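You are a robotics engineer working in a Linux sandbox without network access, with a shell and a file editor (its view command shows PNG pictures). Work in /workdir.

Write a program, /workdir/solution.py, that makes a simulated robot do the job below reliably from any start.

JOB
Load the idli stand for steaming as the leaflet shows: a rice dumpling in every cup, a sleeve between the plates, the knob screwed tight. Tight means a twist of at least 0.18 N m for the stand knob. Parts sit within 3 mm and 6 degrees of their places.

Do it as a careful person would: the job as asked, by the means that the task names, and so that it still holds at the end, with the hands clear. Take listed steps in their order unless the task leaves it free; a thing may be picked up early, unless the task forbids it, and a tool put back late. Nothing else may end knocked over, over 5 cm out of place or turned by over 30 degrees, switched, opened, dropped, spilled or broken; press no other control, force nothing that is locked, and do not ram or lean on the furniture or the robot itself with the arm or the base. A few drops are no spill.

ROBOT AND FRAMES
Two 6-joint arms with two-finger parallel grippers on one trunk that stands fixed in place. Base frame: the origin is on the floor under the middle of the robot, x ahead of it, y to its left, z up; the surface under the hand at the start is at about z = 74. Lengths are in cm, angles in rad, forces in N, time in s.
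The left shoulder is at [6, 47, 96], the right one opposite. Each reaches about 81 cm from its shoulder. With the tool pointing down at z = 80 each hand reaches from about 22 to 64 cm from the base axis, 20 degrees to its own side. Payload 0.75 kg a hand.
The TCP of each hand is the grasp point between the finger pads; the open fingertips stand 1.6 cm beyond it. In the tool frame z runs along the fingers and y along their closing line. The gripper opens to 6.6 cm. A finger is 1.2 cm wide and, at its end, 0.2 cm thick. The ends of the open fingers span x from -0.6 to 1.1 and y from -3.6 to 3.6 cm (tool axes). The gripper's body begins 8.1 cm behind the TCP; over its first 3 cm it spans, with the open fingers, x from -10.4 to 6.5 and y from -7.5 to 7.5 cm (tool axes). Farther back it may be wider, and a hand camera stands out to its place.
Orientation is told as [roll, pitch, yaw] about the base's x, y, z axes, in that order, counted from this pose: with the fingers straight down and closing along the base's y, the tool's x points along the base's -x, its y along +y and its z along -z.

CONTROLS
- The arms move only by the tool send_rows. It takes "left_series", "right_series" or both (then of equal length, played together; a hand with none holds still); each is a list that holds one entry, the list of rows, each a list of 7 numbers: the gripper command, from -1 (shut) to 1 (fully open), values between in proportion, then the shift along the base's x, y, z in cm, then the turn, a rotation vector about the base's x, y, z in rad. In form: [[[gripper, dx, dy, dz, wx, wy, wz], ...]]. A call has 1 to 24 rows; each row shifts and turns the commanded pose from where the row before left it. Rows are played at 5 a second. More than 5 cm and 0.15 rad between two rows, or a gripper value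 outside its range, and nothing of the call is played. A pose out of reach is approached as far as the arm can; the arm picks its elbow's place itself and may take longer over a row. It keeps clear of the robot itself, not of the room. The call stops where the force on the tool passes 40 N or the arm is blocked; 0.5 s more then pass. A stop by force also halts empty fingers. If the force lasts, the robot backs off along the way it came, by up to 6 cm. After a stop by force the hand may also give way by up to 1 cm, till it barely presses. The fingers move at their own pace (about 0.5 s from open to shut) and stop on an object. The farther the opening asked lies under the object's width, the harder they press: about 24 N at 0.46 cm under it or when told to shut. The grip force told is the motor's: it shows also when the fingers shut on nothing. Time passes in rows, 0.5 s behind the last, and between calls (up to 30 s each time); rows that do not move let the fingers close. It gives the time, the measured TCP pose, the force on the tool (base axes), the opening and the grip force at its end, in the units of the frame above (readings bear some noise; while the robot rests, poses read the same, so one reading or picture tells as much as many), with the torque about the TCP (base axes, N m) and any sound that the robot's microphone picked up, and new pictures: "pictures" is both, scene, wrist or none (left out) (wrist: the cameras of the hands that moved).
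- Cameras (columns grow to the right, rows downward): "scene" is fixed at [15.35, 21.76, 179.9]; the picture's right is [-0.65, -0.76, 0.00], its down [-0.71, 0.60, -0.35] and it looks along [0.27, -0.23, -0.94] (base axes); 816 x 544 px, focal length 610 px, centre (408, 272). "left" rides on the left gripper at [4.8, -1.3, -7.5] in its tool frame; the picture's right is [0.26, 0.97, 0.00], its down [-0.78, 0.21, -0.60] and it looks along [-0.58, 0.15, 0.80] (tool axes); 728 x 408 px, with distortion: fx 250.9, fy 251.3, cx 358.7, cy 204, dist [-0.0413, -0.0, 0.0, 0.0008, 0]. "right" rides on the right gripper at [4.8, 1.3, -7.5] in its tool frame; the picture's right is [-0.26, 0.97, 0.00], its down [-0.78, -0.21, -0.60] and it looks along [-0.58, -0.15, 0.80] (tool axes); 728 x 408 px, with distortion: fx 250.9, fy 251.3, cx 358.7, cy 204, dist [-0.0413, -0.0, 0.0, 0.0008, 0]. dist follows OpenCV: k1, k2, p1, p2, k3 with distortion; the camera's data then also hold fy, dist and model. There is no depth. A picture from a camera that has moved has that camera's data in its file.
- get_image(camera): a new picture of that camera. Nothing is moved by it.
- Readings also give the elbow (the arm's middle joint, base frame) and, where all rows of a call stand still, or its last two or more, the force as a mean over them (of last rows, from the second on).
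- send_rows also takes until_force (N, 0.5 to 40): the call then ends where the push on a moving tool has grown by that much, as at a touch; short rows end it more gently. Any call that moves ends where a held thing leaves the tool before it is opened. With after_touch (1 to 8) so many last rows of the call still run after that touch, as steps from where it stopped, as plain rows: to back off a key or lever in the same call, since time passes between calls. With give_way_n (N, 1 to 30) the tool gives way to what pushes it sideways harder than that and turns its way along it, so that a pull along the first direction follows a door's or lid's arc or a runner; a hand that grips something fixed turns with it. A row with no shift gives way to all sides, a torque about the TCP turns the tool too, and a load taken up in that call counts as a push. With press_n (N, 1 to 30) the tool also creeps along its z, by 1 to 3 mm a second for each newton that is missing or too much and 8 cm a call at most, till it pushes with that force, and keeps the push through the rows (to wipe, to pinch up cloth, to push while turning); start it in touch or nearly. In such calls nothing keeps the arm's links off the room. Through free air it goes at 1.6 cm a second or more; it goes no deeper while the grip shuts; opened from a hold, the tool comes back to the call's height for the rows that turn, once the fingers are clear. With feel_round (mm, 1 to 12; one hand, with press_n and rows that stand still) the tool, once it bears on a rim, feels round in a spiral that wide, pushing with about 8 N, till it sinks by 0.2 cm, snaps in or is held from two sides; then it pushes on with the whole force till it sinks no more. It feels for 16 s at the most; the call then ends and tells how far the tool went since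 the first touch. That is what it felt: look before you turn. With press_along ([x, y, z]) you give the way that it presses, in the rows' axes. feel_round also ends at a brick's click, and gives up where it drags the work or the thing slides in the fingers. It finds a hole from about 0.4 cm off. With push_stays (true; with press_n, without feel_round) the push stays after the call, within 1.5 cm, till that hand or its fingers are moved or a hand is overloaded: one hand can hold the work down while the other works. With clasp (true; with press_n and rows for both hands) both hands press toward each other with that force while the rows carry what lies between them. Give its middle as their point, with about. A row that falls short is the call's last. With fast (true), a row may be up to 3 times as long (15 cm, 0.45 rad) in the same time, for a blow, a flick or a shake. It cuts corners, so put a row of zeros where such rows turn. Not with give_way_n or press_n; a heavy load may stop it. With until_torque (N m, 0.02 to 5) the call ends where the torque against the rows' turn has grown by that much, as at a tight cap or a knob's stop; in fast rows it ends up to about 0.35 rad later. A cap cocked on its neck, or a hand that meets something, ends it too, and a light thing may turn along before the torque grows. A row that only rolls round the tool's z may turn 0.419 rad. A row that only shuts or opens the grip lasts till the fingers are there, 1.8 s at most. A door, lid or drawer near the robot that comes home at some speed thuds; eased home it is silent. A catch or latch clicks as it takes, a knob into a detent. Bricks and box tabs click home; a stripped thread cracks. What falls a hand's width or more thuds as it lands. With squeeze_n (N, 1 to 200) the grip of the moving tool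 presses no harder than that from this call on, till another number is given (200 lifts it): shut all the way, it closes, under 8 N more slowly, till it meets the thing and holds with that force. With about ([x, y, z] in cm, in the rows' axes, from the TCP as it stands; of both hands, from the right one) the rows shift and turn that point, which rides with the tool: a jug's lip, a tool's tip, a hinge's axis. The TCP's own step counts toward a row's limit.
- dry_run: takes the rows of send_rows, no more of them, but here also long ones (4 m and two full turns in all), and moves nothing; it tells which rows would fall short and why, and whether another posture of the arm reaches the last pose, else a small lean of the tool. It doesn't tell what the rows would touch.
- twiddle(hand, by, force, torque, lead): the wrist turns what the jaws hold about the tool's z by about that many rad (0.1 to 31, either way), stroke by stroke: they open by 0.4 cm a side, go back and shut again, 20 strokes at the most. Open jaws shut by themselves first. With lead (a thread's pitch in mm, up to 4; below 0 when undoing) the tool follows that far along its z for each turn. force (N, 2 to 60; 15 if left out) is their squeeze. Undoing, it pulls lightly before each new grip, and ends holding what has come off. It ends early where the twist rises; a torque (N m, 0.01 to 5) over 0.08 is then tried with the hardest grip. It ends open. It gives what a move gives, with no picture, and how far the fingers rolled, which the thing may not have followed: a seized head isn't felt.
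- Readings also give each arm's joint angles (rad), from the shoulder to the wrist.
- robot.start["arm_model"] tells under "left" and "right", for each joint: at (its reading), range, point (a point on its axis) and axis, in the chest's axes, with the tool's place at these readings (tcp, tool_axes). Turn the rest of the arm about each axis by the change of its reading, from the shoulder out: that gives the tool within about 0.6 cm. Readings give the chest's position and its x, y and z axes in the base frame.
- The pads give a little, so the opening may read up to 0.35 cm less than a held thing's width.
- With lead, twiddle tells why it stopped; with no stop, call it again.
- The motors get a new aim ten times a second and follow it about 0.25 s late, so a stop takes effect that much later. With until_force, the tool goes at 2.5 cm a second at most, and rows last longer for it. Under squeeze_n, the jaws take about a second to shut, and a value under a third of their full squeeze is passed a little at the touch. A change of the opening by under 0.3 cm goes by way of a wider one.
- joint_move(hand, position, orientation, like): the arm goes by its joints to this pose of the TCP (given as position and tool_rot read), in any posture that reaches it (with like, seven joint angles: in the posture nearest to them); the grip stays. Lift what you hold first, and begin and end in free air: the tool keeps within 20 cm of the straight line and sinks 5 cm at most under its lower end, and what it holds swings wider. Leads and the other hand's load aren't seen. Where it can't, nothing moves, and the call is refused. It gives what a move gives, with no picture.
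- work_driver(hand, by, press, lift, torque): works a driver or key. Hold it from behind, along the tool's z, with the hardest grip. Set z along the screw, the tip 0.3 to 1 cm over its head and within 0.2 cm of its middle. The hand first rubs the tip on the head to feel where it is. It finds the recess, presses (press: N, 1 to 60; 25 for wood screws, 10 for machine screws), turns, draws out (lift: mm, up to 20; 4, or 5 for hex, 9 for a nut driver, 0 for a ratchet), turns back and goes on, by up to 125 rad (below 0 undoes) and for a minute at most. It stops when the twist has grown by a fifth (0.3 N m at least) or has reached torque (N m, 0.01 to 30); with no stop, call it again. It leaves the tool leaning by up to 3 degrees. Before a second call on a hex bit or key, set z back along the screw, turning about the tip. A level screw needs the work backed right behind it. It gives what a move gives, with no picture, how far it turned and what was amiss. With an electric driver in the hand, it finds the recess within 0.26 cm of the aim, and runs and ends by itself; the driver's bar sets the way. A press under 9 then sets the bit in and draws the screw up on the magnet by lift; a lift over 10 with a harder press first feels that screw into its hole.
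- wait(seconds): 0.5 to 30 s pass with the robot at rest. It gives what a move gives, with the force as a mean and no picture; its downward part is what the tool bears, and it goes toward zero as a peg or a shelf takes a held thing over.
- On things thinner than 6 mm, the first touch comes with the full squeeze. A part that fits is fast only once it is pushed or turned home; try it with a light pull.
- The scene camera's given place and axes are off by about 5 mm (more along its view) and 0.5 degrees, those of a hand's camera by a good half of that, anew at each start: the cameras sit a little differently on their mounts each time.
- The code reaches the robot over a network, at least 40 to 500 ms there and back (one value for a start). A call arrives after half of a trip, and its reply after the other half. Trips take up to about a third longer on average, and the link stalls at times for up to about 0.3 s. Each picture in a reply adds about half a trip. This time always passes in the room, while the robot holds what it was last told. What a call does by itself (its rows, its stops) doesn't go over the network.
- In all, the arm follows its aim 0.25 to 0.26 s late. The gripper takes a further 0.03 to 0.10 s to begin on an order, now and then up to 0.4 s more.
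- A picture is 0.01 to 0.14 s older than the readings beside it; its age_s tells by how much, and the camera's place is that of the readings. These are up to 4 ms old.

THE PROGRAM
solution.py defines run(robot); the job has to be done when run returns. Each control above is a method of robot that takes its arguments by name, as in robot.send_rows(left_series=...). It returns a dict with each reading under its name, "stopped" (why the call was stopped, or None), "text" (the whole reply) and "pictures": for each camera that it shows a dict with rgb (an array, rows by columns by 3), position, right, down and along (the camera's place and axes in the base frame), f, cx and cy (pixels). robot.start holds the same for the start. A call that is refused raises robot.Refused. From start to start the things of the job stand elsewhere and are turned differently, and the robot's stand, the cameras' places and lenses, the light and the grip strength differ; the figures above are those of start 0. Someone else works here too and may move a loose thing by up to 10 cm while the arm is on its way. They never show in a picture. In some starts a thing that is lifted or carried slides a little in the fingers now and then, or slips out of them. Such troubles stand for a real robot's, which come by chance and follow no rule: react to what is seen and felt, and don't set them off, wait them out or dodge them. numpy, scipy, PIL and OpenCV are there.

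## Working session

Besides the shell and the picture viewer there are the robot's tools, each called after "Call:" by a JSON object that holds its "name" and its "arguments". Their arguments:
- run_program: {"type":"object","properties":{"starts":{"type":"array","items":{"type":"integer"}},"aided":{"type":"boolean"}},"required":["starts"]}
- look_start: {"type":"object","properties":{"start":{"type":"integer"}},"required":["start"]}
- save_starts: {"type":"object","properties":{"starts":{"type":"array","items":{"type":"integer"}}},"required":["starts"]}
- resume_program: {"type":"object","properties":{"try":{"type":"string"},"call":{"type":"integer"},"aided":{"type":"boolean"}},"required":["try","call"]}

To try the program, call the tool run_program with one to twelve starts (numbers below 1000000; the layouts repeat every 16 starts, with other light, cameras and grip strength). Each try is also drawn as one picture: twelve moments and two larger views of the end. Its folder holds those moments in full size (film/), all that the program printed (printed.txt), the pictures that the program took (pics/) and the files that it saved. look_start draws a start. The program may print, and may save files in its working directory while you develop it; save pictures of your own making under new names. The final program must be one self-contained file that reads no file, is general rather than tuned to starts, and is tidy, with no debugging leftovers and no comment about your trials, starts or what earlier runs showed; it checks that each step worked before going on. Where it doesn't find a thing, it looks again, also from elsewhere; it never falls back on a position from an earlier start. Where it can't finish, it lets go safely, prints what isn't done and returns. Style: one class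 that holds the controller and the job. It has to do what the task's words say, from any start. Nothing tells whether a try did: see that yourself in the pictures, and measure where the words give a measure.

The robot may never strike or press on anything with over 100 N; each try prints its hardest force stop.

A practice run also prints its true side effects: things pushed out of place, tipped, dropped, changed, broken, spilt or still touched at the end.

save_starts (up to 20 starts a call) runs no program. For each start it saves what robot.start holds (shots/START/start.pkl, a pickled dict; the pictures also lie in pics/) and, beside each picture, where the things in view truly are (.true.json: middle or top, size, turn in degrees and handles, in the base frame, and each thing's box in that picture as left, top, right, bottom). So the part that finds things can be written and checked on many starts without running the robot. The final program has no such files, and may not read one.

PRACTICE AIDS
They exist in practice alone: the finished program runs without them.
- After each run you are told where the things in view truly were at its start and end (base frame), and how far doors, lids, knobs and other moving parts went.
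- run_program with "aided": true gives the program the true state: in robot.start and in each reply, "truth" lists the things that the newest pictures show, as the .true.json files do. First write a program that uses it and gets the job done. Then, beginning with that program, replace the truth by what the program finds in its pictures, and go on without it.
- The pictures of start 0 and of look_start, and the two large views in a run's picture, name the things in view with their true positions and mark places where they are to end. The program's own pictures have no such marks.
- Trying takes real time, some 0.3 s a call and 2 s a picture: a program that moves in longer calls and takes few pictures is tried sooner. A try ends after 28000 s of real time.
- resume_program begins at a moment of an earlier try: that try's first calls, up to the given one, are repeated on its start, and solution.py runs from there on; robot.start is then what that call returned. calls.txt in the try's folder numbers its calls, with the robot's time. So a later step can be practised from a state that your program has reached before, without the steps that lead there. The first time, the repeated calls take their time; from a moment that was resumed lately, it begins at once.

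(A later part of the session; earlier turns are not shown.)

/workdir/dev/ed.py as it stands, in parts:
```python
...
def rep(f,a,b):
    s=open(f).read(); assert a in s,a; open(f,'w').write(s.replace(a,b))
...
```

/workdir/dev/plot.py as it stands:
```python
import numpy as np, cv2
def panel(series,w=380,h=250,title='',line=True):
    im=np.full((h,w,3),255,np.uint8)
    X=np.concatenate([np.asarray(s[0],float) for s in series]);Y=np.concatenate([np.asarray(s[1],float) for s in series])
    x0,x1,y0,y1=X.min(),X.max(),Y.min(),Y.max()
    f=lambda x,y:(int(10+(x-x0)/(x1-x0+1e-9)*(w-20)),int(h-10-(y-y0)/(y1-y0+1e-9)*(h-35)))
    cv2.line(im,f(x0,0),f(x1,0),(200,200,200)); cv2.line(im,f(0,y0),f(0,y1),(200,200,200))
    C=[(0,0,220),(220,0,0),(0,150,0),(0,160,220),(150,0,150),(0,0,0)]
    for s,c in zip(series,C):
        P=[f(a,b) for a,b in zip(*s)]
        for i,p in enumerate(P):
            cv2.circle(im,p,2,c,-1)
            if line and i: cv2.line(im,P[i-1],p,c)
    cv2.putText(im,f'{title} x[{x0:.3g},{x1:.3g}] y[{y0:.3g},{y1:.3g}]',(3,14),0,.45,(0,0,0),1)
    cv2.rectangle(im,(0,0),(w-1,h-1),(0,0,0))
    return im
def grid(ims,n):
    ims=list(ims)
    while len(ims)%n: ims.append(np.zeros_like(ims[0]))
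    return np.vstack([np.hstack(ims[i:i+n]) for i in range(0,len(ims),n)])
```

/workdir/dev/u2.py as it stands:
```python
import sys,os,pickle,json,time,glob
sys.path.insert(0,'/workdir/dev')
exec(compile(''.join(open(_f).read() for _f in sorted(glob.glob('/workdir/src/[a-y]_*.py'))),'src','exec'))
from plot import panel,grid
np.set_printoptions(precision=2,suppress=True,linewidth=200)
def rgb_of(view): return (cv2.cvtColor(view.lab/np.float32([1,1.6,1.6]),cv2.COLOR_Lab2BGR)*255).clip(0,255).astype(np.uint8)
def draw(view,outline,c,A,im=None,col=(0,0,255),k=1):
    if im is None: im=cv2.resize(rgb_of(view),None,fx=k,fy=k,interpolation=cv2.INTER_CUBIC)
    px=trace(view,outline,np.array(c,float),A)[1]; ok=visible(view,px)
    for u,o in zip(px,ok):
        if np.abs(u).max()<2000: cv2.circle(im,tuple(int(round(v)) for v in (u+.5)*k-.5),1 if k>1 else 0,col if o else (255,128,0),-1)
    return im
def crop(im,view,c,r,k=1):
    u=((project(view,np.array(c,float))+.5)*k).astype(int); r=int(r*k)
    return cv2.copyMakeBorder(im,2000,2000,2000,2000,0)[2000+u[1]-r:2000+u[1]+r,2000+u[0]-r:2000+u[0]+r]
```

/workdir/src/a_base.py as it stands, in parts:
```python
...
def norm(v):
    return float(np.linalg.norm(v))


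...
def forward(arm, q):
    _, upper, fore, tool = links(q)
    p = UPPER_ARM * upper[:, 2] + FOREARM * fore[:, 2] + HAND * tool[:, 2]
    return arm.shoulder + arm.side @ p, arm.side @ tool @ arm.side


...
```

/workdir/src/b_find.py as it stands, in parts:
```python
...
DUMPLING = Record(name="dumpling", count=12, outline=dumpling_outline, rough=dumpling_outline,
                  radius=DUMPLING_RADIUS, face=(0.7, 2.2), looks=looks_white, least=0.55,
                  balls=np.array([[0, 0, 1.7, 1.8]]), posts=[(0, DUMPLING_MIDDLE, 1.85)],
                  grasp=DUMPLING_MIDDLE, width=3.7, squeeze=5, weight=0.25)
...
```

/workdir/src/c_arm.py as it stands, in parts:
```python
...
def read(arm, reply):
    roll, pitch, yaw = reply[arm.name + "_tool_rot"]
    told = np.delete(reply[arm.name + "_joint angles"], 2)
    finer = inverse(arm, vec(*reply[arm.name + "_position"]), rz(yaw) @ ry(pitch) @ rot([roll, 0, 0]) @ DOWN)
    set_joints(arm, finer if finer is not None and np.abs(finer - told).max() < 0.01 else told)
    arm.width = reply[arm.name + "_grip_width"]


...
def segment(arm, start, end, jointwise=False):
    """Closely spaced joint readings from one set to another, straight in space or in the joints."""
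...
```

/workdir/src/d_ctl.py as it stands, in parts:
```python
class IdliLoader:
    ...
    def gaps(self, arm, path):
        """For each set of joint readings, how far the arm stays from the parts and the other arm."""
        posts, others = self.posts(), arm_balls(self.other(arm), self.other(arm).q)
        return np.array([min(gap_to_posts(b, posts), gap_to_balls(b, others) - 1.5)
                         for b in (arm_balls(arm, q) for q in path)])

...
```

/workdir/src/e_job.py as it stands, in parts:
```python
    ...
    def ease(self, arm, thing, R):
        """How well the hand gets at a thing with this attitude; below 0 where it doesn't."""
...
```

```bash
cd /workdir && cat src/d_ctl.py
```

```text
class IdliLoader:
    """The controller of both arms, and the job."""

    def __init__(self, robot):
        self.robot = robot
        self.arms = self.left, self.right = make_arm(robot.start, "left"), make_arm(robot.start, "right")
        self.scene_error = np.zeros(6)
        self.loose = []  # the parts that lie about, as last seen
        self.misses = []  # what was taken for a part and not found from close by
        self.stand = None
        self.stack = []  # the parts on the stand, in their order

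    # ------------------------------------------------------------ moving

    def call(self, control, **arguments):
        reply = getattr(self.robot, control)(**arguments)
        for arm in self.arms:
            read(arm, reply)
        return reply

    def other(self, arm):
        return self.arms[arm is self.arms[0]]

    def send(self, arm, steps, **options):
        """Plays steps (a shift and a turn each); gives the last reply."""
        rows = [[2 * arm.opening / OPEN - 1, *map(float, step)] for step in steps]
        for first in range(0, len(rows), 24):
            reply = self.call("send_rows", **{arm.name + "_series": [rows[first:first + 24]]}, **options)
            if reply["stopped"]:
                break
        return reply

    def play(self, arm, path, speed, learn=True, relax=False):
        """Follows a path of joint readings, aiming past friction and sag. True unless it was stopped."""
        before, previous, aims = arm.q, arm.q, []
        for q in timed(arm, path, speed):
            arm.sliding = np.where(np.abs(q - previous) > 4e-4, np.sign(q - previous), arm.sliding)
            aims.append(q + droop(arm, q) + arm.bias + DEAD_BAND * arm.sliding)
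            previous = q
        if relax:
            aims += [aims[-1]] * 2 + [aims[-1] - DEAD_BAND * arm.sliding]
        steps, (p0, R0) = [], forward(arm, arm.command)
        for aim in aims:
            p1, R1 = forward(arm, aim)
            step = np.r_[p1 - p0, rotvec(R1 @ R0.T)]
            count = int(max(norm(step[:3]) / 4.9, norm(step[3:]) / 0.148)) + 1
            steps += [step / count] * count
            p0, R0 = p1, R1
        reply = self.send(arm, steps)
        if reply["stopped"] or "out of reach" in reply["text"]:
            arm.command, arm.sliding, arm.adrift = arm.q, np.zeros(6), True
            return False
        arm.command = aims[-1]
        if learn:
            far = np.abs(previous - before).max() > 0.1
            arm.bias = arm.bias + (0.9 if far else 0.6) * np.abs(arm.sliding) * (previous - arm.q)
        if relax:
            arm.sliding = np.zeros(6)
        return True

    def jump(self, arm, q):
        """Goes to joint readings by the robot's own way, which also makes the arm's aim known."""
        aim = q + droop(arm, q)
        p, R = forward(arm, aim)
        M = R @ DOWN
        self.call("joint_move", hand=arm.name, position=p.tolist(), like=np.insert(aim, 2, 0).tolist(),
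                  orientation=[math.atan2(M[2, 1], M[2, 2]), -math.asin(M[2, 0]), bearing(M[:, 0])])
        arm.command, arm.sliding, arm.bias, arm.adrift = aim, np.zeros(6), np.zeros(6), False

    def follow(self, arm, path, speed, **options):
        if not self.play(arm, path, speed, **options):
            raise RuntimeError(f"the {arm.name} arm was stopped")
        if arm.held and arm.width < 0.78 * arm.gripped:
            raise RuntimeError(f"the {arm.held.part.name} slipped out of the fingers")

    def move(self, arm, p, R, speed=8.0, within=None, tries=4, **options):
        """Goes straight to a pose nearby and, with within, corrects till it is that near."""
        goal = joints_for(arm, p, R)
        if goal is None:
            raise RuntimeError("a pose is out of reach")
        for _ in range(tries):
            self.follow(arm, segment(arm, arm.q, goal) or segment(arm, arm.q, goal, jointwise=True), speed, **options)
            if within is None or norm(arm.p - p) < within:
                break

    def posts(self, but=None):
        things = [t for t in self.loose + self.stack + [self.stand] if t is not None and t is not but]
        return np.array(FURNITURE + [(*t.place[:2], radius, t.place[2] + top, rounding)
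                                     for t in things for radius, top, rounding in t.part.posts])

    def gaps(self, arm, path):
        """For each set of joint readings, how far the arm stays from the parts and the other arm."""
        posts, others = self.posts(), arm_balls(self.other(arm), self.other(arm).q)
        return np.array([min(gap_to_posts(b, posts), gap_to_balls(b, others) - 1.5)
                         for b in (arm_balls(arm, q) for q in path)])

    def route(self, arm, p, R):
        """The lowest clear way to a pose: straight, or up, across and down. None if there is none."""
        goal = joints_for(arm, p, R)
        if goal is None:
            return None
        ends, wanted = [(arm.p, arm.R), (p, R)], self.gaps(arm, [arm.q, goal])
        best, least = None, -0.5
        for height in [None, *np.arange(max(arm.p[2], p[2]), 112, 2.5)] if wanted[1] > -0.2 else []:
            corners = [arm.q, goal]
            if height is not None:
                corners[1:1] = [self.above(arm, *end, height) for end in ends]
            if any(q is None for q in corners):
                continue
            path = []
            for start, end in zip(corners, corners[1:]):
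                straight = segment(arm, start, end) if arm.held or np.abs(end - start).max() < 0.6 else None
                if straight is None and arm.held and arm.held.part is not DUMPLING:
                    break
                path += straight or segment(arm, start, end, jointwise=True)
            else:
                places = np.array([forward(arm, q + arm.error[:6])[0] for q in path])
                needed = np.min([gap - 0.2 + 0.25 * np.linalg.norm(places - end[0], axis=1)
                                 for gap, end in zip(wanted, ends)], axis=0).clip(max=2.0)
                spare = (self.gaps(arm, path) - needed).min()
                if spare >= 0:
                    return path
                if spare > least:
                    best, least = path, spare
        return best

    def above(self, arm, p, R, height):
        """Joint readings for a pose raised to a height, drawn in as far as the reach demands."""
        inward = heading(bearing(arm.shoulder - p))
        options = (joints_for(arm, vec(p[0], p[1], height) + d * inward, R) for d in range(0, 9))
        return next((q for q in options if q is not None), None)

    def travel(self, arm, p, R):
        path = self.route(arm, p, R)
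        if path is None:
            raise RuntimeError(f"the {arm.name} arm finds no clear way")
        self.follow(arm, path, 13.0 if arm.held else 19.0)

    def rest_pose(self, arm):
        yaw = -arm.sign * deg(55)
        return arm.shoulder + 27 * heading(yaw) + 5 * UP, attitude(yaw, 0)

    def park(self, arm):
        if norm(arm.p - self.rest_pose(arm)[0]) > 3:
            self.travel(arm, *self.rest_pose(arm))

    def grip(self, arm, opening, **options):
        arm.opening = opening
        self.send(arm, [np.zeros(6)], **options)

    # ------------------------------------------------------------ looking

    def look(self, arm):
        """A picture of the hand's camera, with the fingers and the other hand masked."""
        picture = self.robot.get_image(camera=arm.name)["pictures"][arm.name]
        R = camera_axes(picture).T @ arm.lens_axes
        q = inverse(arm, picture["position"] - R @ arm.lens_place, R)
        if q is not None and np.abs(q - arm.q).max() < 0.05:
            set_joints(arm, q)
        view, other = make_view(picture, *camera_pose(arm, arm.q, arm.error)), self.other(arm)
        return hide(view, finger_hulls(arm) + finger_hulls(other) + ball_hulls(arm_balls(other, other.q)[20:39]))

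    def overview(self):
        picture = self.robot.get_image(camera="scene")["pictures"]["scene"]
        view = make_view(picture, picture["position"] + self.scene_error[:3],
                         camera_axes(picture) @ rot(self.scene_error[3:]).T)
        return hide(view, [hull for arm in self.arms for hull in ball_hulls(arm_balls(arm, arm.q))])

    def vantage(self, arm, target, turn, tilt, distance):
        """A pose whose tool axis points at the target, turned away from the arm's own bearing."""
        R = attitude(bearing(target - arm.shoulder) + turn, tilt)
        return target - distance * R[:, 2], R

    def views(self, arm, target, tilt, distance, turns):
        """Pictures of a target from those of these sides (in degrees) that the hand can get to."""
        for turn in turns:
            path = self.route(arm, *self.vantage(arm, target, deg(turn), deg(tilt), distance))
            if path is not None:
                self.follow(arm, path, 19.0, relax=True)
                yield self.look(arm)

    def calibrate(self):
        """Finds each arm's joint offsets and each camera's error from the plates and dumplings."""
        view = self.overview()
        found = [f for f in survey(view, PLATE, BOARD) + survey(view, DUMPLING, BOARD) if f.quality > 0.62]
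        things = [make_thing(f.part, (*f.place[:2], BOARD), f.axes) for f in found]
        first = np.cumsum([0] + [len(marks_of(t)) for t in things])
        marks = np.vstack([marks_of(t) for t in things])
        sightings = [make_sighting(view, dict(enumerate(found)), first)]
        self.loose = things
        self.stand = max(survey(view, STAND, TABLE), key=lambda f: f.quality, default=None)
        for arm in self.arms:
            target = np.mean([t.place for t in things if apart(t.place, arm.shoulder) < 60], axis=0)
            for turn, tilt, distance in ((0, 5, 18), (-45, 38, 15), (-65, 8, 16), (65, 8, 16), (45, 38, 15)):
                self.travel(arm, *self.vantage(arm, target + 2 * UP, deg(turn), deg(tilt), distance))
                view = self.look(arm)
                seen = sight(view, things, arm.p)
                if seen:
                    sightings.append(make_sighting(view, seen, first, arm))
                    errors, self.scene_error, places = solve_errors(self.arms, marks, sightings)
                    for each, error in zip(self.arms, errors):
                        each.error = error
                        set_joints(each, each.q)
                    for t, a, b in zip(things, first, first[1:]):
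                        t.place[:2] = places[a:b, :2].mean(0)
            self.park(arm)
```

```bash
cd /workdir && cat src/e_job.py
```

```text
    # ------------------------------------------------------------ keeping track of the parts

    def missing(self, part):
        known = self.loose + self.stack + [self.stand] + [arm.held for arm in self.arms]
        return part.count - sum(t is not None and t.part is part for t in known)

    def note(self, view, parts):
        """Adds what a picture shows of the parts whose places are not known."""
        for part in parts:
            for f in survey(view, part, BOARD) if self.missing(part) else []:
                taken = any(apart(f.place, t.place) < t.part.radius + 0.6 * part.radius
                            for t in self.loose + self.stack + [self.stand] if t is not None)
                doubted = sum(t.part is part and apart(f.place, t.place) < 1.5 for t in self.misses) > 1
                near = norm(f.place - view.position) < (32 if part.radius < DUMPLING_RADIUS else 200)
                if self.missing(part) and near and f.place[0] < 71 and not taken and not doubted:
                    self.loose.append(make_thing(part, f.place, f.axes))

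    def take_stock(self):
        """Looks over the table with both arms out of the way."""
        for arm in self.arms:
            self.park(arm)
        view = self.overview()
        self.loose = [t for t in self.loose if t.part in (SLEEVE, KNOB)]
        if not self.stack:
            found = survey(view, STAND, TABLE)
            self.stand = make_thing(STAND, (*found[0].place[:2], TABLE)) if found else self.stand
        self.note(view, (PLATE, DUMPLING))

    def seek(self, part):
        """The loose parts of a kind; if none is known, the hands' cameras search the table."""
        spots = [(self.right, x, y) for x, y in ((62, -20), (60, -8), (60, -32), (46, -12), (44, -32), (30, -18))]
        spots += [(self.left, x, y) for x, y in ((50, 34), (56, 14), (40, 12), (30, 20))]
        for arm, x, y in spots:
            if any(t.part is part for t in self.loose):
                break
            for view in self.views(arm, vec(x, y, BOARD), 35, 13, (25, -25)):
                self.note(view, (PLATE, DUMPLING, KNOB, SLEEVE))
            if arm is self.left:
                self.park(arm)
        found = [t for t in self.loose if t.part is part]
        if not found:
            raise RuntimeError(f"no {part.name} is to be seen")
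        return found

    def stack_top(self):
        """The height at which the next part comes to rest on the rod."""
        return TABLE + COLLAR_TOP + sum({"plate": HUB_TOP, "sleeve": SLEEVE_TOP}.get(t.part.name, 0) for t in self.stack)

    # ------------------------------------------------------------ taking and leaving

    def ease(self, arm, thing, R):
        """How well the hand gets at a thing with this attitude; below 0 where it doesn't."""
        p = grasp_point(thing, R)
        path = [joints_for(arm, p + shift, R) for shift in (0, -2 * R[:, 2], -HOVER * R[:, 2], 3 * UP)]
        if any(q is None for q in path):
            return -9.0
        posts = self.posts(but=thing)
        posts = posts[posts[:, 3] + posts[:, 4] > thing.place[2] + thing.part.grasp]
        gap = min(gap_to_posts(arm_balls(arm, q, thing.part.width + 1.6), posts) for q in path)
        posture = min(min(q[4] for q in path), 0.7) + min(min(q[2] for q in path) - ELBOW_BEND, 0.8)
        return gap - 0.2 if gap < 0.2 else min(gap, 1.3) + posture - 0.1 * abs(path[0][3]) - 0.1 * abs(path[0][5])

    def best_attitude(self, arm, thing, tilts, turns=range(-90, 91, 15)):
        """The easiest attitude for a thing, with its ease."""
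        options = [attitude(bearing(thing.place - arm.shoulder) + deg(turn), deg(tilt))
                   for tilt in tilts for turn in turns]
        return max(((self.ease(arm, thing, R), R) for R in options), key=lambda option: option[0])

    def take(self, arm, thing, R):
        """Picks up a loose thing with this attitude."""
        part = thing.part
        self.grip(arm, min(part.width + 2.2, 5.3))
        self.travel(arm, grasp_point(thing, R) - HOVER * R[:, 2], R)
        found = locate(self.look(arm), part, thing.place, 1.6, 0.6)
        if found is None:
            self.misses.append(thing)
            self.loose = [t for t in self.loose if t is not thing]
            raise RuntimeError(f"the {part.name} is not where it was")
        vars(thing).update(vars(make_thing(part, found.place, found.axes)))
        p = grasp_point(thing, R)
        self.move(arm, p - 2.5 * R[:, 2], R)
        self.move(arm, p, R, speed=5.0, within=0.15, relax=True)
        self.grip(arm, 0, squeeze_n=part.squeeze)
        self.loose = [t for t in self.loose if t is not thing]
        if abs(arm.width - part.width + 0.1) > 0.4:
            raise RuntimeError(f"the {part.name} was not gripped well")
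        hold(arm, thing)
        arm.gripped = arm.width
        arm.held.offset[1] = 0
        if thing is self.stand:
            self.stand = None
        self.move(arm, p + 3 * UP, R, speed=6.0, within=0.8)

    def inspect(self, arm):
        """Measures how the held part sits in the fingers; gives the picture."""
        view, expected = self.look(arm), in_hand(arm)
        lean = 0.06 if expected.part is PLATE else 0.03
        found = locate(view, expected.part, expected.place, 0.5, 0.3, lean, expected.axes)
        if found:
            hold(arm, found)
        return view

    def release(self, arm, spare=1.6):
        """Opens the fingers and draws them back along their length."""
        arm.held, arm.load = None, 0.0
        self.grip(arm, min(arm.width + spare, OPEN))
        self.move(arm, arm.p - HOVER * arm.R[:, 2], arm.R, speed=6.0)

    def lower(self, arm, place, R, first=1.0):
        """Lets the held thing down over a place, in steps from the height first on, till it rests."""
        p = place - R @ arm.held.offset
        heights = np.linspace(arm.p[2] - p[2], first, int(abs(arm.p[2] - p[2] - first) / 3.5) + 2)[1:]
        for height in [*heights, *np.arange(first - 0.5, -2.1, -0.5)]:
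            self.move(arm, p + height * UP, R, speed=4.0, learn=height >= first)
            if arm.p[2] - p[2] - height > 0.42 + 0.03 * arm.load:
                arm.load = 0.0
                self.move(arm, arm.p, arm.R, learn=False, relax=True)
                return arm.p[2] - p[2]
        raise RuntimeError(f"the {arm.held.part.name} finds nothing to rest on")

    def set_aside(self, arm):
        """Puts the held thing on a free patch of the table; gives it."""
        part, tilt = arm.held.part, math.acos(-(UP @ arm.held.turn.T)[2])
        spots = [make_thing(part, (x, arm.sign * y, TABLE)) for x in (30, 33, 27) for y in (22, 28, 34)]
        spot = max(spots, key=lambda s: min([apart(s.place, t.place) - t.part.radius - part.radius
                                             for t in self.loose] + [5]))
        R = self.best_attitude(arm, spot, [math.degrees(tilt)])[1]
        self.travel(arm, spot.place + 3 * UP - R @ arm.held.offset, R)
        self.lower(arm, spot.place, R)
        self.loose.append(make_thing(part, spot.place, in_hand(arm).axes))
        self.release(arm)
        return self.loose[-1]

    # ------------------------------------------------------------ putting parts on the rod

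    def misalignment(self, arm):
        """The level shift that brings the held part over the rod, by views of both from two sides."""
        other, top, sides, offsets = self.other(arm), self.stand.place + ROD_TOP * UP, [], []
        own = [] if arm.held.part is PLATE else [self.inspect(arm)]
        square = [wrap(bearing(arm.R[:, 1]) - bearing(top - other.shoulder), TAU / 2)] if own else []
        turns = [np.clip(math.degrees(s), -40, 40) for s in square] + [-35, 35, 0, -50, 50]
        for view in itertools.chain(own, self.views(other, top, 56, 14 - 3 * len(own), turns)):
            held = in_hand(arm)
            found = locate(view, held.part, held.place, 0.8, 0.5, 0.01, held.axes)
            rod = found and locate_rod(hide(view, hulls_of(found)), self.stand.place, self.stack_top() - TABLE)
            if rod:
                sides.append(heading(bearing(top - view.position) + TAU / 4)[:2])
                offsets.append(sides[-1] @ (rod.place - found.place)[:2])
                if len(sides) > 1 and np.linalg.svd(sides)[1][1] > 0.5:
                    return np.r_[np.linalg.lstsq(np.array(sides), offsets, rcond=None)[0], 0]
        raise RuntimeError("the rod's end is not to be seen from two sides")

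    def thread(self, arm, R, depth):
        """Lines the held part up with the rod and slips it on by depth; gives the rod's top as this arm has it."""
        top = self.stand.place + ROD_TOP * UP
        for _ in range(4):
            self.move(arm, top + UP - R @ arm.held.offset, R, speed=5.0, within=0.2, relax=True)
            shift = self.misalignment(arm)
            top[:2] = (in_hand(arm).place + shift)[:2]
            self.move(arm, top + 0.5 * UP - R @ arm.held.offset, R, speed=2.0, within=0.12)
            self.move(arm, top - depth * UP - R @ arm.held.offset, R, speed=1.5, learn=False)
            if in_hand(arm).place[2] < top[2] - 0.6 * depth:
                return top
        raise RuntimeError(f"the {arm.held.part.name} does not go on the rod")

    def slide_on(self, arm, R):
        """Puts the held part on the rod and down on the stack."""
        seat = self.thread(arm, R, 1.6)
        seat[2] = self.stack_top()
        if self.lower(arm, seat, R) > 1.0:
            raise RuntimeError(f"the {arm.held.part.name} sticks on the rod")
        self.release(arm)

    # ------------------------------------------------------------ checking the stand

    def on_stand(self, part):
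        return [t for t in self.stack if t.part is part]

    def seat(self, part, cup=None):
        """The next part of this kind, or the dumpling of this cup, as it is to sit."""
        if cup is None:
            return make_thing(part, (*self.stand.place[:2], self.stack_top()))
        plate = self.on_stand(PLATE)[-1]
        return make_thing(part, plate.place + plate.axes @ cup + CUP_FLOOR * UP)

    def confirm(self, arm, thing):
        """Looks, from where the hand is and then from other sides, whether a thing sits in its place."""
        here = [self.look(arm)] if norm(arm.p - thing.place) < 12 else []
        for view in itertools.chain(here, self.views(arm, thing.place + 2 * UP, 32, 15, (-35, 35))):
            found = locate(view, thing.part, thing.place, 0.7, 0.5)
            if found and apart(found.place, thing.place) < 1 and abs(found.place[2] - thing.place[2]) < 0.8:
                return found
        return None

    def seated(self, arm, thing):
        """Adds a thing to the stack if it is seen to sit there."""
        found = self.confirm(arm, thing)
        if found:
            self.stack.append(make_thing(thing.part, thing.place, found.axes))
        return bool(found)

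    def stagger_error(self, yaw, below):
        """How far a plate with this yaw is turned from sitting staggered on the plates below."""
        errors = [wrap(yaw - bearing(t.axes[:, 0]) - (len(below) - k) * TAU / 8, TAU / 4) for k, t in enumerate(below)]
        return errors[0] + np.mean([wrap(e - errors[0], TAU / 4) for e in errors]) if below else 0.0

    # ------------------------------------------------------------ the steps of the job

    def bring_stand(self):
        """Carries the stand by its rod to where both arms reach it."""
        arm, first = self.left, self.stand.place.copy()
        self.take(arm, self.stand, self.best_attitude(arm, self.stand, [48], (-30, -40, -20, 30))[1])
        for place in (vec(SITE[0] + 1, first[1], TABLE), SITE):
            R = attitude(bearing(place - arm.shoulder) - deg(30), deg(48))
            self.travel(arm, place + 3 * UP - R @ arm.held.offset, R)
            self.move(arm, place + 3 * UP - R @ arm.held.offset, R, within=0.6)
        self.lower(arm, SITE, R, first=2.5)
        self.stand = make_thing(STAND, SITE)
        self.release(arm, 3.0)

    def stand_is_near(self):
        if apart(self.stand.place, SITE) > 2.5:
            return False
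        for view in self.views(self.left, self.stand.place + 5 * UP, 40, 18, (-35, 35, 0)):
            found = locate(view, STAND, self.stand.place, 2.0, 0.6)
            if found:
                self.stand.place[:2] = found.place[:2]
                return True
        return False

    def add_plate(self):
        arm, top = self.left, self.stand.place + ROD_TOP * UP
        plate = min(self.seek(PLATE), key=lambda t: apart(t.place, arm.shoulder))
        options = []
        for turn, last in itertools.product(range(-90, 91, 10), range(-55, -24, 10)):
            R = attitude(bearing(plate.place - arm.shoulder) + deg(turn), deg(40))
            yaw = bearing(plate.axes[:, 0]) + bearing(top - arm.shoulder) + deg(last) - bearing(R[:, 2])
            wrong = self.stagger_error(yaw, self.on_stand(PLATE))
            if abs(wrong) < deg(5.1):
                options.append((self.ease(arm, plate, R) - 0.01 * abs(last + 45), R, yaw - wrong))
        _, R, yaw = max(options, key=lambda option: option[0])
        self.take(arm, plate, R)
        R = rz(yaw) @ arm.held.turn.T
        self.travel(arm, top + 2.5 * UP - R @ arm.held.offset, R)
        self.inspect(arm)
        self.slide_on(arm, rz(yaw) @ arm.held.turn.T)

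    def add_dumpling(self, cup):
        arm, plate, seat = self.right, self.on_stand(PLATE)[-1], self.seat(DUMPLING, cup)
        self.park(self.left)
        seat.place += 0.55 * UP
        leaving = {tilt: self.best_attitude(arm, seat, [tilt]) for tilt in (12, 20, 28, 36)}
        for dumpling in sorted(self.seek(DUMPLING), key=lambda t: -t.place[0]):
            taking = {tilt: self.best_attitude(arm, dumpling, [tilt]) for tilt in leaving}
            tilt = max(leaving, key=lambda t: min(taking[t][0], leaving[t][0]) - 0.005 * t)
            if min(taking[tilt][0], leaving[tilt][0]) > 0:
                break
        else:
            raise RuntimeError("no dumpling is within reach")
        self.take(arm, dumpling, taking[tilt][1])
        R = leaving[tilt][1]
        self.travel(arm, seat.place + 3 * UP - R @ arm.held.offset, R)
        view = self.inspect(arm)
        for t in self.on_stand(DUMPLING) + [in_hand(arm)]:
            view = hide(view, hulls_of(t) if t.place[2] > plate.place[2] else [])
        found = locate(view, PLATE, plate.place, 1.0, 0.5, 0.01, plate.axes)
        if found is None:
            raise RuntimeError("the plate is not where it was")
        plate.axes = rz(bearing(found.axes[:, 0]))
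        place = found.place + plate.axes @ cup + (CUP_FLOOR + 0.55) * UP
        self.move(arm, place - R @ arm.held.offset, R, speed=5.0, within=0.2, relax=True)
        self.release(arm, 0.9)

    def add_sleeve(self):
        arm, top = self.right, self.stand.place + ROD_TOP * UP
        options = [(self.best_attitude(arm, t, [42, 48]), t) for t in self.seek(SLEEVE)]
        (_, R), sleeve = max(options, key=lambda option: option[0][0])
        self.take(arm, sleeve, R)
        R = attitude(bearing(top - arm.shoulder) + deg(45), math.acos(-R[2, 2]))
        self.travel(arm, top + 2.5 * UP - R @ arm.held.offset, R)
        self.slide_on(arm, R)

    def add_knob(self):
        arm, top = self.right, self.stand.place + ROD_TOP * UP
        knob = self.seek(KNOB)[0]
        if self.best_attitude(arm, knob, [0])[0] < 0:
            self.take(arm, knob, self.best_attitude(arm, knob, [25, 35, 45])[1])
            knob = self.set_aside(arm)
        self.take(arm, knob, self.best_attitude(arm, knob, [0])[1])
        R = attitude(bearing(top - arm.shoulder) + deg(45), 0)
        self.travel(arm, top + 2.5 * UP - R @ arm.held.offset, R)

    # ------------------------------------------------------------ the job

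    def free(self, arm):
        """Brings a hand that met with trouble into free air, and puts down what it holds."""
        self.call("wait", seconds=0.5)
        if arm.held and arm.width < 0.78 * arm.gripped:
            arm.held, arm.load = None, 0.0
        if arm.held:
            at = in_hand(arm).place
            on_rod = self.stand and apart(at, self.stand.place) < 1.5
            way = max(TABLE + ROD_TOP + 1.5 - at[2] if on_rod else 0, 1.5) * UP
        else:
            self.grip(arm, max(arm.opening, min(arm.gripped + 1.5, OPEN)))
            way = -HOVER * arm.R[:, 2] * (self.gaps(arm, [arm.q])[0] < 3 or arm.p[2] < 90)
        count = int(norm(way)) + 1
        self.send(arm, [np.r_[way / count, 0, 0, 0]] * count)
        if arm.adrift:
            self.jump(arm, arm.q)
        else:
            p, R = forward(arm, arm.command)
            arm.command = inverse(arm, p + way, R)
        if arm.held:
            self.set_aside(arm)

    def accomplish(self, do, check, tries=5):
        """Does a step till its check holds; after trouble it frees the hands and looks around anew."""
        for attempt in range(tries):
            try:
                if attempt:
                    for arm in self.arms:
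                        self.free(arm)
                    self.take_stock()
                    if check():
                        return
                do()
                if check():
                    return
                print("Trouble: the part is not seen in its place.")
            except (RuntimeError, self.robot.Refused) as trouble:
                print(f"Trouble: {trouble}.")
        raise RuntimeError("it failed again and again")

    def steps(self):
        """The leaflet's steps in their order: a name, what to do and how to check it."""
        steps = [("bring the stand near", self.bring_stand, self.stand_is_near)]
        for level in (1, 2, 3):
            steps.append((f"put on plate {level}", self.add_plate, lambda: self.seated(self.left, self.seat(PLATE))))
            steps += [(f"fill cup {k + 1} of plate {level}", lambda cup=cup: self.add_dumpling(cup),
                       lambda cup=cup: self.seated(self.right, self.seat(DUMPLING, cup)))
                      for k, cup in enumerate(cup_places())]
            if level < 3:
                steps.append((f"put on sleeve {level}", self.add_sleeve,
                              lambda: self.seated(self.right, self.seat(SLEEVE))))
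        return steps
```

```bash
cd /workdir && cat dev/dbg.py dev/e6.py dev/mock.py dev/ed.py dev/show.py
```

```text
import pickle, traceback, time, os, zlib, base64
np.set_printoptions(precision=2,suppress=True,linewidth=200)
class Spy:
    def __init__(s,robot,n=0): s.r=robot; s.start=robot.start; s.Refused=robot.Refused; s.truth=robot.start.get('truth'); s.n=n; s.t=0; s.last=robot.start; s.tt={}
    def __getattr__(s,name):
        def f(**k):
            o=getattr(s.r,name)(**k); s.n+=1; s.t=o.get('time',s.t)
            if 'left_position' in o: s.last=o
            if 'truth' in o: s.truth=o['truth']
            extra=[l for l in o['text'].split('\n') if not l.startswith(('time','left_','right_','chest','taken','left joints allow','right joints allow','truth'))]
            if o.get('stopped') or extra: print('  #%d %s'%(s.n,name),o.get('stopped'),extra)
            if TRACE[0] and name!='get_image':
                a,w=TRACE[0]; print('      #%d t=%.1f'%(s.n,s.t),o[a+'_position'],'w',o[a+'_grip_width'],o[a+'_finger_force'],'F',o[a+'_ft_force'],[(*t['centre'],t['yaw'],t['tilt']) for t in s.truth or [] if any(x in t['name'] for x in w) and apart(t['centre'],o[a+'_position'])<7])
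            return o
        return f
TRACE=[None]; SPY=[None]; VIEWS={}; FITS=[]; VERBOSE=[True]
def tr(job,name,near=None): return [(*t['centre'],t['yaw'],t['tilt']) for t in job.robot.truth or [] if name in t['name'] and (near is None or apart(t['centre'],near)<9)]
_mv=make_view
def make_view(picture,position,axes):
    v=_mv(picture,position,axes); v.n=SPY[0].n if SPY[0] else 0
    VIEWS[v.n]=(dict({k:picture[k] for k in picture if k!='rgb'},png=cv2.imencode('.png',picture['rgb'])[1]),position,axes); return v
def _log(view,name,guess,f,extra=()):
    FITS.append((view.n,name,guess,f and (f.place,f.axes,f.quality,f.seen),np.packbits(view.hidden),extra))
    if VERBOSE[0]: print('    #%d %s'%(view.n,name),guess,f and ('d',(f.place-guess).round(2).tolist(),'q %.2f seen %.2f'%(f.quality,f.seen),np.degrees(rotvec(f.axes)).round(1).tolist()))
_loc=locate
def locate(view,part,guess,*a,**k):
    f=_loc(view,part,guess,*a,**k); _log(view,part.name,guess.copy(),f,(a,k)); return f
_rod=locate_rod
def locate_rod(view,foot,low):
    f=_rod(view,foot,low); _log(view,'rod',foot+ROD_TOP*UP,f,low); return f
def _wrap(name,show):
    g=getattr(IdliLoader,name)
    def f(self,*a,**k):
        r=g(self,*a,**k)
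        if VERBOSE[0]: show(self,r,*a,**k)
        return r
    setattr(IdliLoader,name,f)
def _mvshow(s,r,arm,p,R,**k):
    if k.get('speed',8)<=5 and VERBOSE[0]>1: print('    #%d move'%s.robot.n,arm.name[0],p,'err',arm.p-p,np.degrees(rotvec(arm.R@R.T)).round(1),'F',s.robot.last[arm.name+'_ft_force'],'w',arm.width)
_wrap('move',_mvshow)
_wrap('misalignment',lambda s,r,arm:print('   misalignment',r,'true',[vec(*tr(s,'stand')[0][:2])-t[:2] for t in tr(s,arm.held.part.name,SITE) if t[2]>90 and tr(s,'stand')]))
_wrap('take',lambda s,r,arm,t,R:print('   took',t.part.name,t.place,'yaw %.0f tilt %.0f'%(np.degrees(bearing(R[:,2])),np.degrees(math.acos(-R[2,2]))),'w',arm.width,tr(s,t.part.name,t.place)))
PARTS={p.name:p for p in (STAND,PLATE,DUMPLING,SLEEVE,KNOB)}
def _enc(t): return t and dict(vars(t),part=t.part.name)
def _dec(t): return t and Record(**dict(t,part=PARTS[t['part']]))
def state(x):
    return pickle.dumps(dict(n=x.robot.n,arms=[dict(vars(a),held=_enc(a.held)) for a in x.arms],scene_error=x.scene_error,stand=_enc(x.stand),**{k:[_enc(t) for t in getattr(x,k)] for k in ('loose','stack','misses')}))
def restore(robot,blob):
    d=pickle.loads(blob); x=object.__new__(IdliLoader); x.robot=SPY[0]=Spy(robot,d['n']); x.scene_error=d['scene_error']; x.stand=_dec(d['stand'])
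    x.arms=x.left,x.right=tuple(Record(**dict(a,held=_dec(a['held']))) for a in d['arms'])
    for k in ('loose','stack','misses'): setattr(x,k,[_dec(t) for t in d[k]])
    return x
def mark(x,label):
    print('== #%d t=%.0f %s'%(x.robot.n,x.robot.t,label)); open('state_%d.pkl'%x.robot.n,'wb').write(state(x))
def dump(): pickle.dump((VIEWS,FITS),open('fits.pkl','wb'))
def run(robot):
    r=SPY[0]=Spy(robot); x=IdliLoader(r); L,R=x.arms; VERBOSE[0]=1
    try:
        for a in x.arms: x.jump(a,joints_for(a,*x.rest_pose(a)))
        x.calibrate()
        x.take_stock()
        for name,do,check in x.steps():
            mark(x,name); x.accomplish(do,check); print('T',tr(x,'stand'),tr(x,'plate',SITE),tr(x,'sleeve',SITE))
        mark(x,'knob'); x.add_knob()
        mark(x,'end')
    except Exception as e: print([f.name for f in traceback.extract_tb(e.__traceback__)],repr(e))
    dump()
# planning check with an ideal arm and ideal eyes
import sys; sys.path.insert(0,'/workdir/dev')
import u2; from u2 import *
import traceback
def world(s):
    st=pickle.load(open(f'/workdir/shots/{s}/start.pkl','rb')); T={}
    for c in ('scene','left','right'):
        for t in json.load(open(f'/workdir/shots/{s}/pics/000_{c}.true.json'))['things']: T[tuple(t['centre'])]=t
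    W=[]
    for t in T.values():
        for p in (STAND,PLATE,DUMPLING,SLEEVE,KNOB):
            if p.name in t['name'].split()[-1]: W.append(make_thing(p,(*t['centre'][:2],t['foot_top_z'][0]),rz(deg(t['yaw']-45))))
    sl=[t.place for t in W if t.part is SLEEVE]; ds=[t.place for t in W if t.part is DUMPLING]
    y0=max(d[1] for d in ds)
    for x in (56.8,50.3,43.7):
        for k in range(4):
            p=vec(x,y0-1-6.4*k,BOARD)
            if sum(t.part is DUMPLING for t in W)<12 and all(apart(p,t.place)>4.8 for t in W): W.append(make_thing(DUMPLING,p))
    if not any(t.part is KNOB for t in W): W.append(make_thing(KNOB,(65,min(p[1] for p in sl)-6.5,BOARD)))
    return st,W
def test(s,verbose=False):
    st,W=world(s); u2.measure_mount=lambda v:(np.zeros(3),.1)
    x=IdliLoader(Record(start=st,Refused=KeyError)); info=Record(gap=9,len=0,where='')
    def play(arm,path,speed,**k):
        info.len+=len(timed(arm,path,speed))/5+.7
        if speed>10:
            g=x.gaps(arm,path).min()
            if g<info.gap: info.gap,info.where=g,info.step
        set_joints(arm,path[-1]); return True
    def grip(arm,o,**k): arm.opening=o; arm.width=o if o else info.part.width-.08
    take=x.take
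    def take2(arm,t,R):
        info.part=t.part; e=x.ease(arm,t,R)
        if e<.8 or verbose: print('   ease',info.step,t.part.name,t.place,round(e,2),'yaw %.0f tilt %.0f'%(np.degrees(bearing(R[:,2])),np.degrees(math.acos(-R[2,2]))))
        take(arm,t,R)
    def lower(arm,place,R,first=1): x.move(arm,place-R@arm.held.offset,R); return 0
    x.play,x.grip,x.take,x.lower=play,grip,take2,lower
    x.look=lambda arm:Record(position=camera_pose(arm,arm.q,arm.error)[0]); u2.hide=lambda v,b:v
    u2.locate=lambda view,part,guess,reach,height=0,lean=0,axes=None:Record(part=part,place=guess.copy(),axes=axes if axes is not None else info.axes(guess,part),quality=1)
    def axes(g,part):
        n=[t for t in W if t.part is part and apart(t.place,g)<1]
        return n[0].axes if n else info.last
    info.axes=axes; rel=x.release
    def release(arm,*a): info.last=in_hand(arm).axes; rel(arm,*a)
    x.release=release; info.last=EYE
    u2.locate_rod=lambda v,f,l:Record(place=f+ROD_TOP*UP)
    x.call=lambda *a,**k:dict(text='',stopped=None); x.send=lambda *a,**k:dict(text='',stopped=None)
    for a in x.arms: set_joints(a,joints_for(a,*x.rest_pose(a)))
    x.stand=[t for t in W if t.part is STAND][0]; x.loose=[t for t in W if t.part is not STAND]; t0=time.time()
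    try:
        for name,do,check in x.steps()+([('knob',x.add_knob,lambda:1)] if len(x.steps())<19 else []):
            info.step=name
            if 'tight' in name or 'check' in name: continue
            do(); assert check() or 'knob' in name
    except Exception as e: print('  FAIL',info.step,[f.name for f in traceback.extract_tb(e.__traceback__)][1:],repr(e))
    print(s,'gap %.2f'%info.gap,info.where,'time %.0f cpu %.0f'%(info.len,time.time()-t0))
if __name__=='__main__':
    for s in eval(sys.argv[1]): test(s,len(sys.argv)>2)
def sub(f,a,b,new):
    s=open(f).read(); i=s.index(a); j=s.index(b,i) if b else len(s); open(f,'w').write(s[:i]+new+s[j:])
def rep(f,a,b):
    s=open(f).read(); assert a in s,a; open(f,'w').write(s.replace(a,b))
A,B,C,D,J='src/a_base.py','src/b_find.py','src/c_arm.py','src/d_ctl.py','src/e_job.py'
import sys; sys.path.insert(0,'/workdir/dev')
from u2 import *
import u2
PARTS={p.name:p for p in (STAND,PLATE,DUMPLING,SLEEVE,KNOB)}
def load(run):
    V,F=pickle.load(open(f'/workdir/runs/{run}/fits.pkl','rb')); return V,F
def view_of(V,n,hidden=None):
    pic,pos,ax=V[n]; pic=dict(pic,rgb=cv2.imdecode(pic['png'],1)); v=make_view(pic,pos,ax)
    if hidden is not None: v.hidden=np.unpackbits(hidden)[:v.hidden.size].reshape(v.hidden.shape)
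    return v
def overlay(V,F,n,k=1,r=None):
    fs=[f for f in F if f[0]==n]; v=view_of(V,n); im=cv2.resize(rgb_of(v),None,fx=k,fy=k,interpolation=cv2.INTER_CUBIC); im=(255*(im/255.)**.8).astype(np.uint8); c=None
    for _,name,guess,f,hid,extra in fs:
        v=view_of(V,n,hid)
        ol=(lambda eye:flanks(ROD_RADIUS,extra-ROD_TOP+.3,-.1,40,eye)) if name=='rod' else PARTS[name].outline
        if f: draw(v,ol,f[0],f[1],im,k=k)
        else: draw(v,ol,guess,EYE,im,col=(0,255,0),k=k)
        c=(f[0] if f else guess)+(0 if name=='rod' else 1)*UP
    if r and c is not None: im=crop(im,v,c,r,k).copy()
    cv2.putText(im,str(n),(4,18),0,.6,(0,255,255),2); return im
if __name__=='__main__':
    V,F=load(sys.argv[1]); ns=[int(a) for a in sys.argv[2].split(',')]; k=float(sys.argv[3]) if len(sys.argv)>3 else 1; r=int(sys.argv[4]) if len(sys.argv)>4 else None
    ims=[overlay(V,F,n,k,r) for n in ns]; h=max(i.shape[0] for i in ims); w=max(i.shape[1] for i in ims)
    ims=[cv2.copyMakeBorder(i,0,h-i.shape[0],0,w-i.shape[1],0) for i in ims]
    cv2.imwrite('/workdir/dev/a.png',grid(ims,max(1,min(len(ims),1650//w))))
```

```bash
cd /workdir && cat dev/u2.py && time python3 dev/mock.py "range(2)" v; ls runs; ls runs/013*
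```

```text
import sys,os,pickle,json,time,glob
sys.path.insert(0,'/workdir/dev')
exec(compile(''.join(open(_f).read() for _f in sorted(glob.glob('/workdir/src/[a-y]_*.py'))),'src','exec'))
from plot import panel,grid
np.set_printoptions(precision=2,suppress=True,linewidth=200)
def rgb_of(view): return (cv2.cvtColor(view.lab/np.float32([1,1.6,1.6]),cv2.COLOR_Lab2BGR)*255).clip(0,255).astype(np.uint8)
def draw(view,outline,c,A,im=None,col=(0,0,255),k=1):
    if im is None: im=cv2.resize(rgb_of(view),None,fx=k,fy=k,interpolation=cv2.INTER_CUBIC)
    px=trace(view,outline,np.array(c,float),A)[1]; ok=visible(view,px)
    for u,o in zip(px,ok):
        if np.abs(u).max()<2000: cv2.circle(im,tuple(int(round(v)) for v in (u+.5)*k-.5),1 if k>1 else 0,col if o else (255,128,0),-1)
    return im
def crop(im,view,c,r,k=1):
    u=((project(view,np.array(c,float))+.5)*k).astype(int); r=int(r*k)
    return cv2.copyMakeBorder(im,2000,2000,2000,2000,0)[2000+u[1]-r:2000+u[1]+r,2000+u[0]-r:2000+u[0]+r]
   ease bring the stand near stand [52.9  3.6 74. ] 2.56 yaw -83 tilt 48
   ease put on plate 1 plate [48.5 42.5 74.9] 2.49 yaw -96 tilt 40
   ease fill cup 1 of plate 1 dumpling [ 56.8 -28.5  74.9] 2.65 yaw -25 tilt 20
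   ease fill cup 2 of plate 1 dumpling [ 56.8 -34.9  74.9] 2.8 yaw 13 tilt 12
   ease fill cup 3 of plate 1 dumpling [ 56.6 -21.   74.9] 2.76 yaw 27 tilt 12
   ease fill cup 4 of plate 1 dumpling [ 55.6 -14.7  74.9] 2.62 yaw -12 tilt 28
   ease put on sleeve 1 sleeve [ 63.8 -14.6  74.9] 2.49 yaw -1 tilt 42
   ease put on plate 2 plate [48.5 25.5 74.9] 2.5 yaw 53 tilt 40
  FAIL put on plate 2 ['add_plate', 'travel'] RuntimeError('the left arm finds no clear way')
0 gap 1.23 fill cup 1 of plate 1 time 171 cpu 1
   ease bring the stand near stand [54.2 16.6 74. ] 2.52 yaw -72 tilt 48
   ease put on plate 1 plate [48.5 52.5 74.9] 2.49 yaw -83 tilt 40
   ease fill cup 1 of plate 1 dumpling [57.  -8.  74.9] 2.38 yaw 52 tilt 20
   ease fill cup 2 of plate 1 dumpling [56.9 -1.6 74.9] 1.64 yaw 57 tilt 36
   ease fill cup 3 of plate 1 dumpling [ 56.8 -14.2  74.9] 2.7 yaw 33 tilt 12
   ease fill cup 4 of plate 1 dumpling [ 56.8 -20.6  74.9] 2.52 yaw -3 tilt 28
   ease put on sleeve 1 sleeve [64.7 -9.7 74.9] 2.34 yaw 17 tilt 42
   ease put on plate 2 plate [48.5 35.5 74.9] 2.49 yaw 65 tilt 40
  FAIL put on plate 2 ['add_plate', 'travel'] RuntimeError('the left arm finds no clear way')
1 gap 1.46 fill cup 3 of plate 1 time 164 cpu 1
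002_start0
003_start0
003_start17
004_start0
005_start1
005_start9
006_start1
006_start4
006_start6
006_start9
007_start1
007_start4
008_start4
009_start1
010_start1
011_start1
011_start6
012_start1
013_start1
013_start6
runs/013_start1:
calls.txt
film
film.png
fits.pkl
pics
printed.txt
solution.py
state_26.pkl

runs/013_start6:
calls.txt
film
film.png
fits.pkl
pics
printed.txt
solution.py
state_27.pkl
real	0m3.258s
user	0m3.228s
sys	0m0.097s
```

View /workdir/start0/pics/000_scene.png

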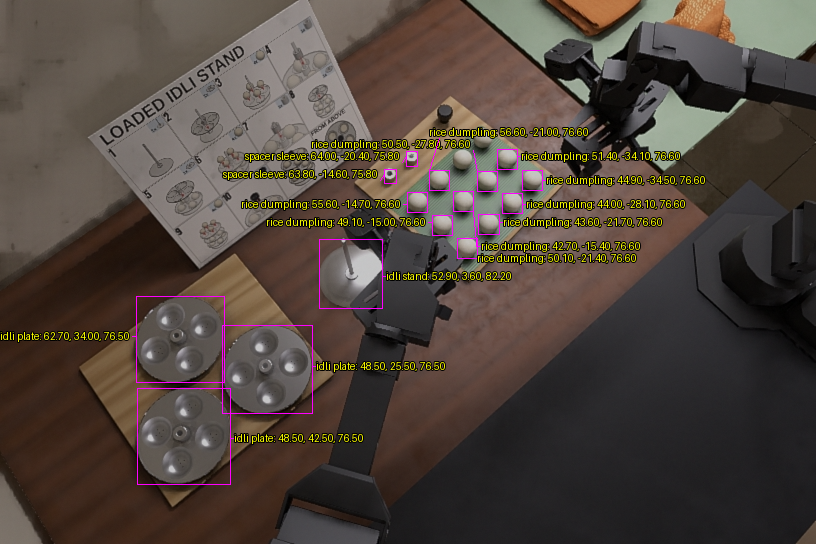

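```bash
cd /workdir && python3 - <<'E'
exec(open('dev/ed.py').read())
rep(D,"""                if straight is None and arm.held and arm.held.part is not DUMPLING:
                    break
                path += straight or segment(arm, start, end, jointwise=True)
            else:
                places = np.array([forward(arm, q + arm.error[:6])[0] for q in path])
                needed = np.min([gap - 0.2 + 0.25 * np.linalg.norm(places - end[0], axis=1)
                                 for gap, end in zip(wanted, ends)], axis=0).clip(max=2.0)
                spare = (self.gaps(arm, path) - needed).min()
                if spare >= 0:
                    return path
                if spare > least:
                    best, least = path, spare
""","""                path += straight or segment(arm, start, end, jointwise=True)
            places = np.array([forward(arm, q + arm.error[:6])[0] for q in path])
            needed = np.min([gap - 0.2 + 0.25 * np.linalg.norm(places - end[0], axis=1)
                             for gap, end in zip(wanted, ends)], axis=0).clip(max=2.0)
            spare = (self.gaps(arm, path) - needed).min()
            if spare >= 0:
                return path
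            if spare > least:
                best, least = path, spare
""")
rep(J,"self.ease(arm, plate, R) - 0.01 * abs(last + 45)","self.ease(arm, plate, R) - 0.01 * abs(last + 45) - 0.005 * abs(turn - last)")
E
time python3 dev/mock.py "range(16)"
```

```text
  FAIL fill cup 2 of plate 1 ['<lambda>', 'add_dumpling', 'travel'] RuntimeError('the right arm finds no clear way')
0 gap 2.03 fill cup 1 of plate 1 time 88 cpu 1
  FAIL fill cup 2 of plate 1 ['<lambda>', 'add_dumpling', 'travel'] RuntimeError('the right arm finds no clear way')
1 gap 2.03 fill cup 1 of plate 1 time 78 cpu 1
  FAIL fill cup 2 of plate 1 ['<lambda>', 'add_dumpling', 'travel'] RuntimeError('the right arm finds no clear way')
2 gap 2.03 fill cup 1 of plate 1 time 82 cpu 1
  FAIL fill cup 2 of plate 1 ['<lambda>', 'add_dumpling', 'travel'] RuntimeError('the right arm finds no clear way')
3 gap 2.03 fill cup 1 of plate 1 time 85 cpu 1
  FAIL fill cup 2 of plate 1 ['<lambda>', 'add_dumpling', 'travel'] RuntimeError('the right arm finds no clear way')
4 gap 2.03 fill cup 1 of plate 1 time 80 cpu 1
  FAIL fill cup 2 of plate 1 ['<lambda>', 'add_dumpling', 'travel'] RuntimeError('the right arm finds no clear way')
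5 gap 2.03 fill cup 1 of plate 1 time 82 cpu 1
  FAIL fill cup 2 of plate 1 ['<lambda>', 'add_dumpling', 'travel'] RuntimeError('the right arm finds no clear way')
6 gap 2.03 fill cup 1 of plate 1 time 82 cpu 1
  FAIL fill cup 2 of plate 1 ['<lambda>', 'add_dumpling', 'travel'] RuntimeError('the right arm finds no clear way')
7 gap 2.03 fill cup 1 of plate 1 time 83 cpu 1
  FAIL fill cup 2 of plate 1 ['<lambda>', 'add_dumpling', 'travel'] RuntimeError('the right arm finds no clear way')
8 gap 2.03 fill cup 1 of plate 1 time 84 cpu 1
  FAIL fill cup 2 of plate 1 ['<lambda>', 'add_dumpling', 'travel'] RuntimeError('the right arm finds no clear way')
9 gap 2.03 fill cup 1 of plate 1 time 84 cpu 1
  FAIL fill cup 2 of plate 1 ['<lambda>', 'add_dumpling', 'travel'] RuntimeError('the right arm finds no clear way')
10 gap 2.03 fill cup 1 of plate 1 time 80 cpu 1
  FAIL fill cup 2 of plate 1 ['<lambda>', 'add_dumpling', 'travel'] RuntimeError('the right arm finds no clear way')
11 gap 2.03 fill cup 1 of plate 1 time 89 cpu 1
  FAIL fill cup 2 of plate 1 ['<lambda>', 'add_dumpling', 'travel'] RuntimeError('the right arm finds no clear way')
12 gap 2.03 fill cup 1 of plate 1 time 78 cpu 1
  FAIL put on plate 2 ['add_plate', 'travel'] RuntimeError('the left arm finds no clear way')
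13 gap 1.57 fill cup 3 of plate 1 time 172 cpu 1
  FAIL fill cup 2 of plate 1 ['<lambda>', 'add_dumpling', 'travel'] RuntimeError('the right arm finds no clear way')
14 gap 2.03 fill cup 1 of plate 1 time 84 cpu 1
  FAIL fill cup 2 of plate 1 ['<lambda>', 'add_dumpling', 'travel'] RuntimeError('the right arm finds no clear way')
15 gap 2.03 fill cup 1 of plate 1 time 80 cpu 1
real	0m11.776s
user	0m11.676s
sys	0m0.155s
```

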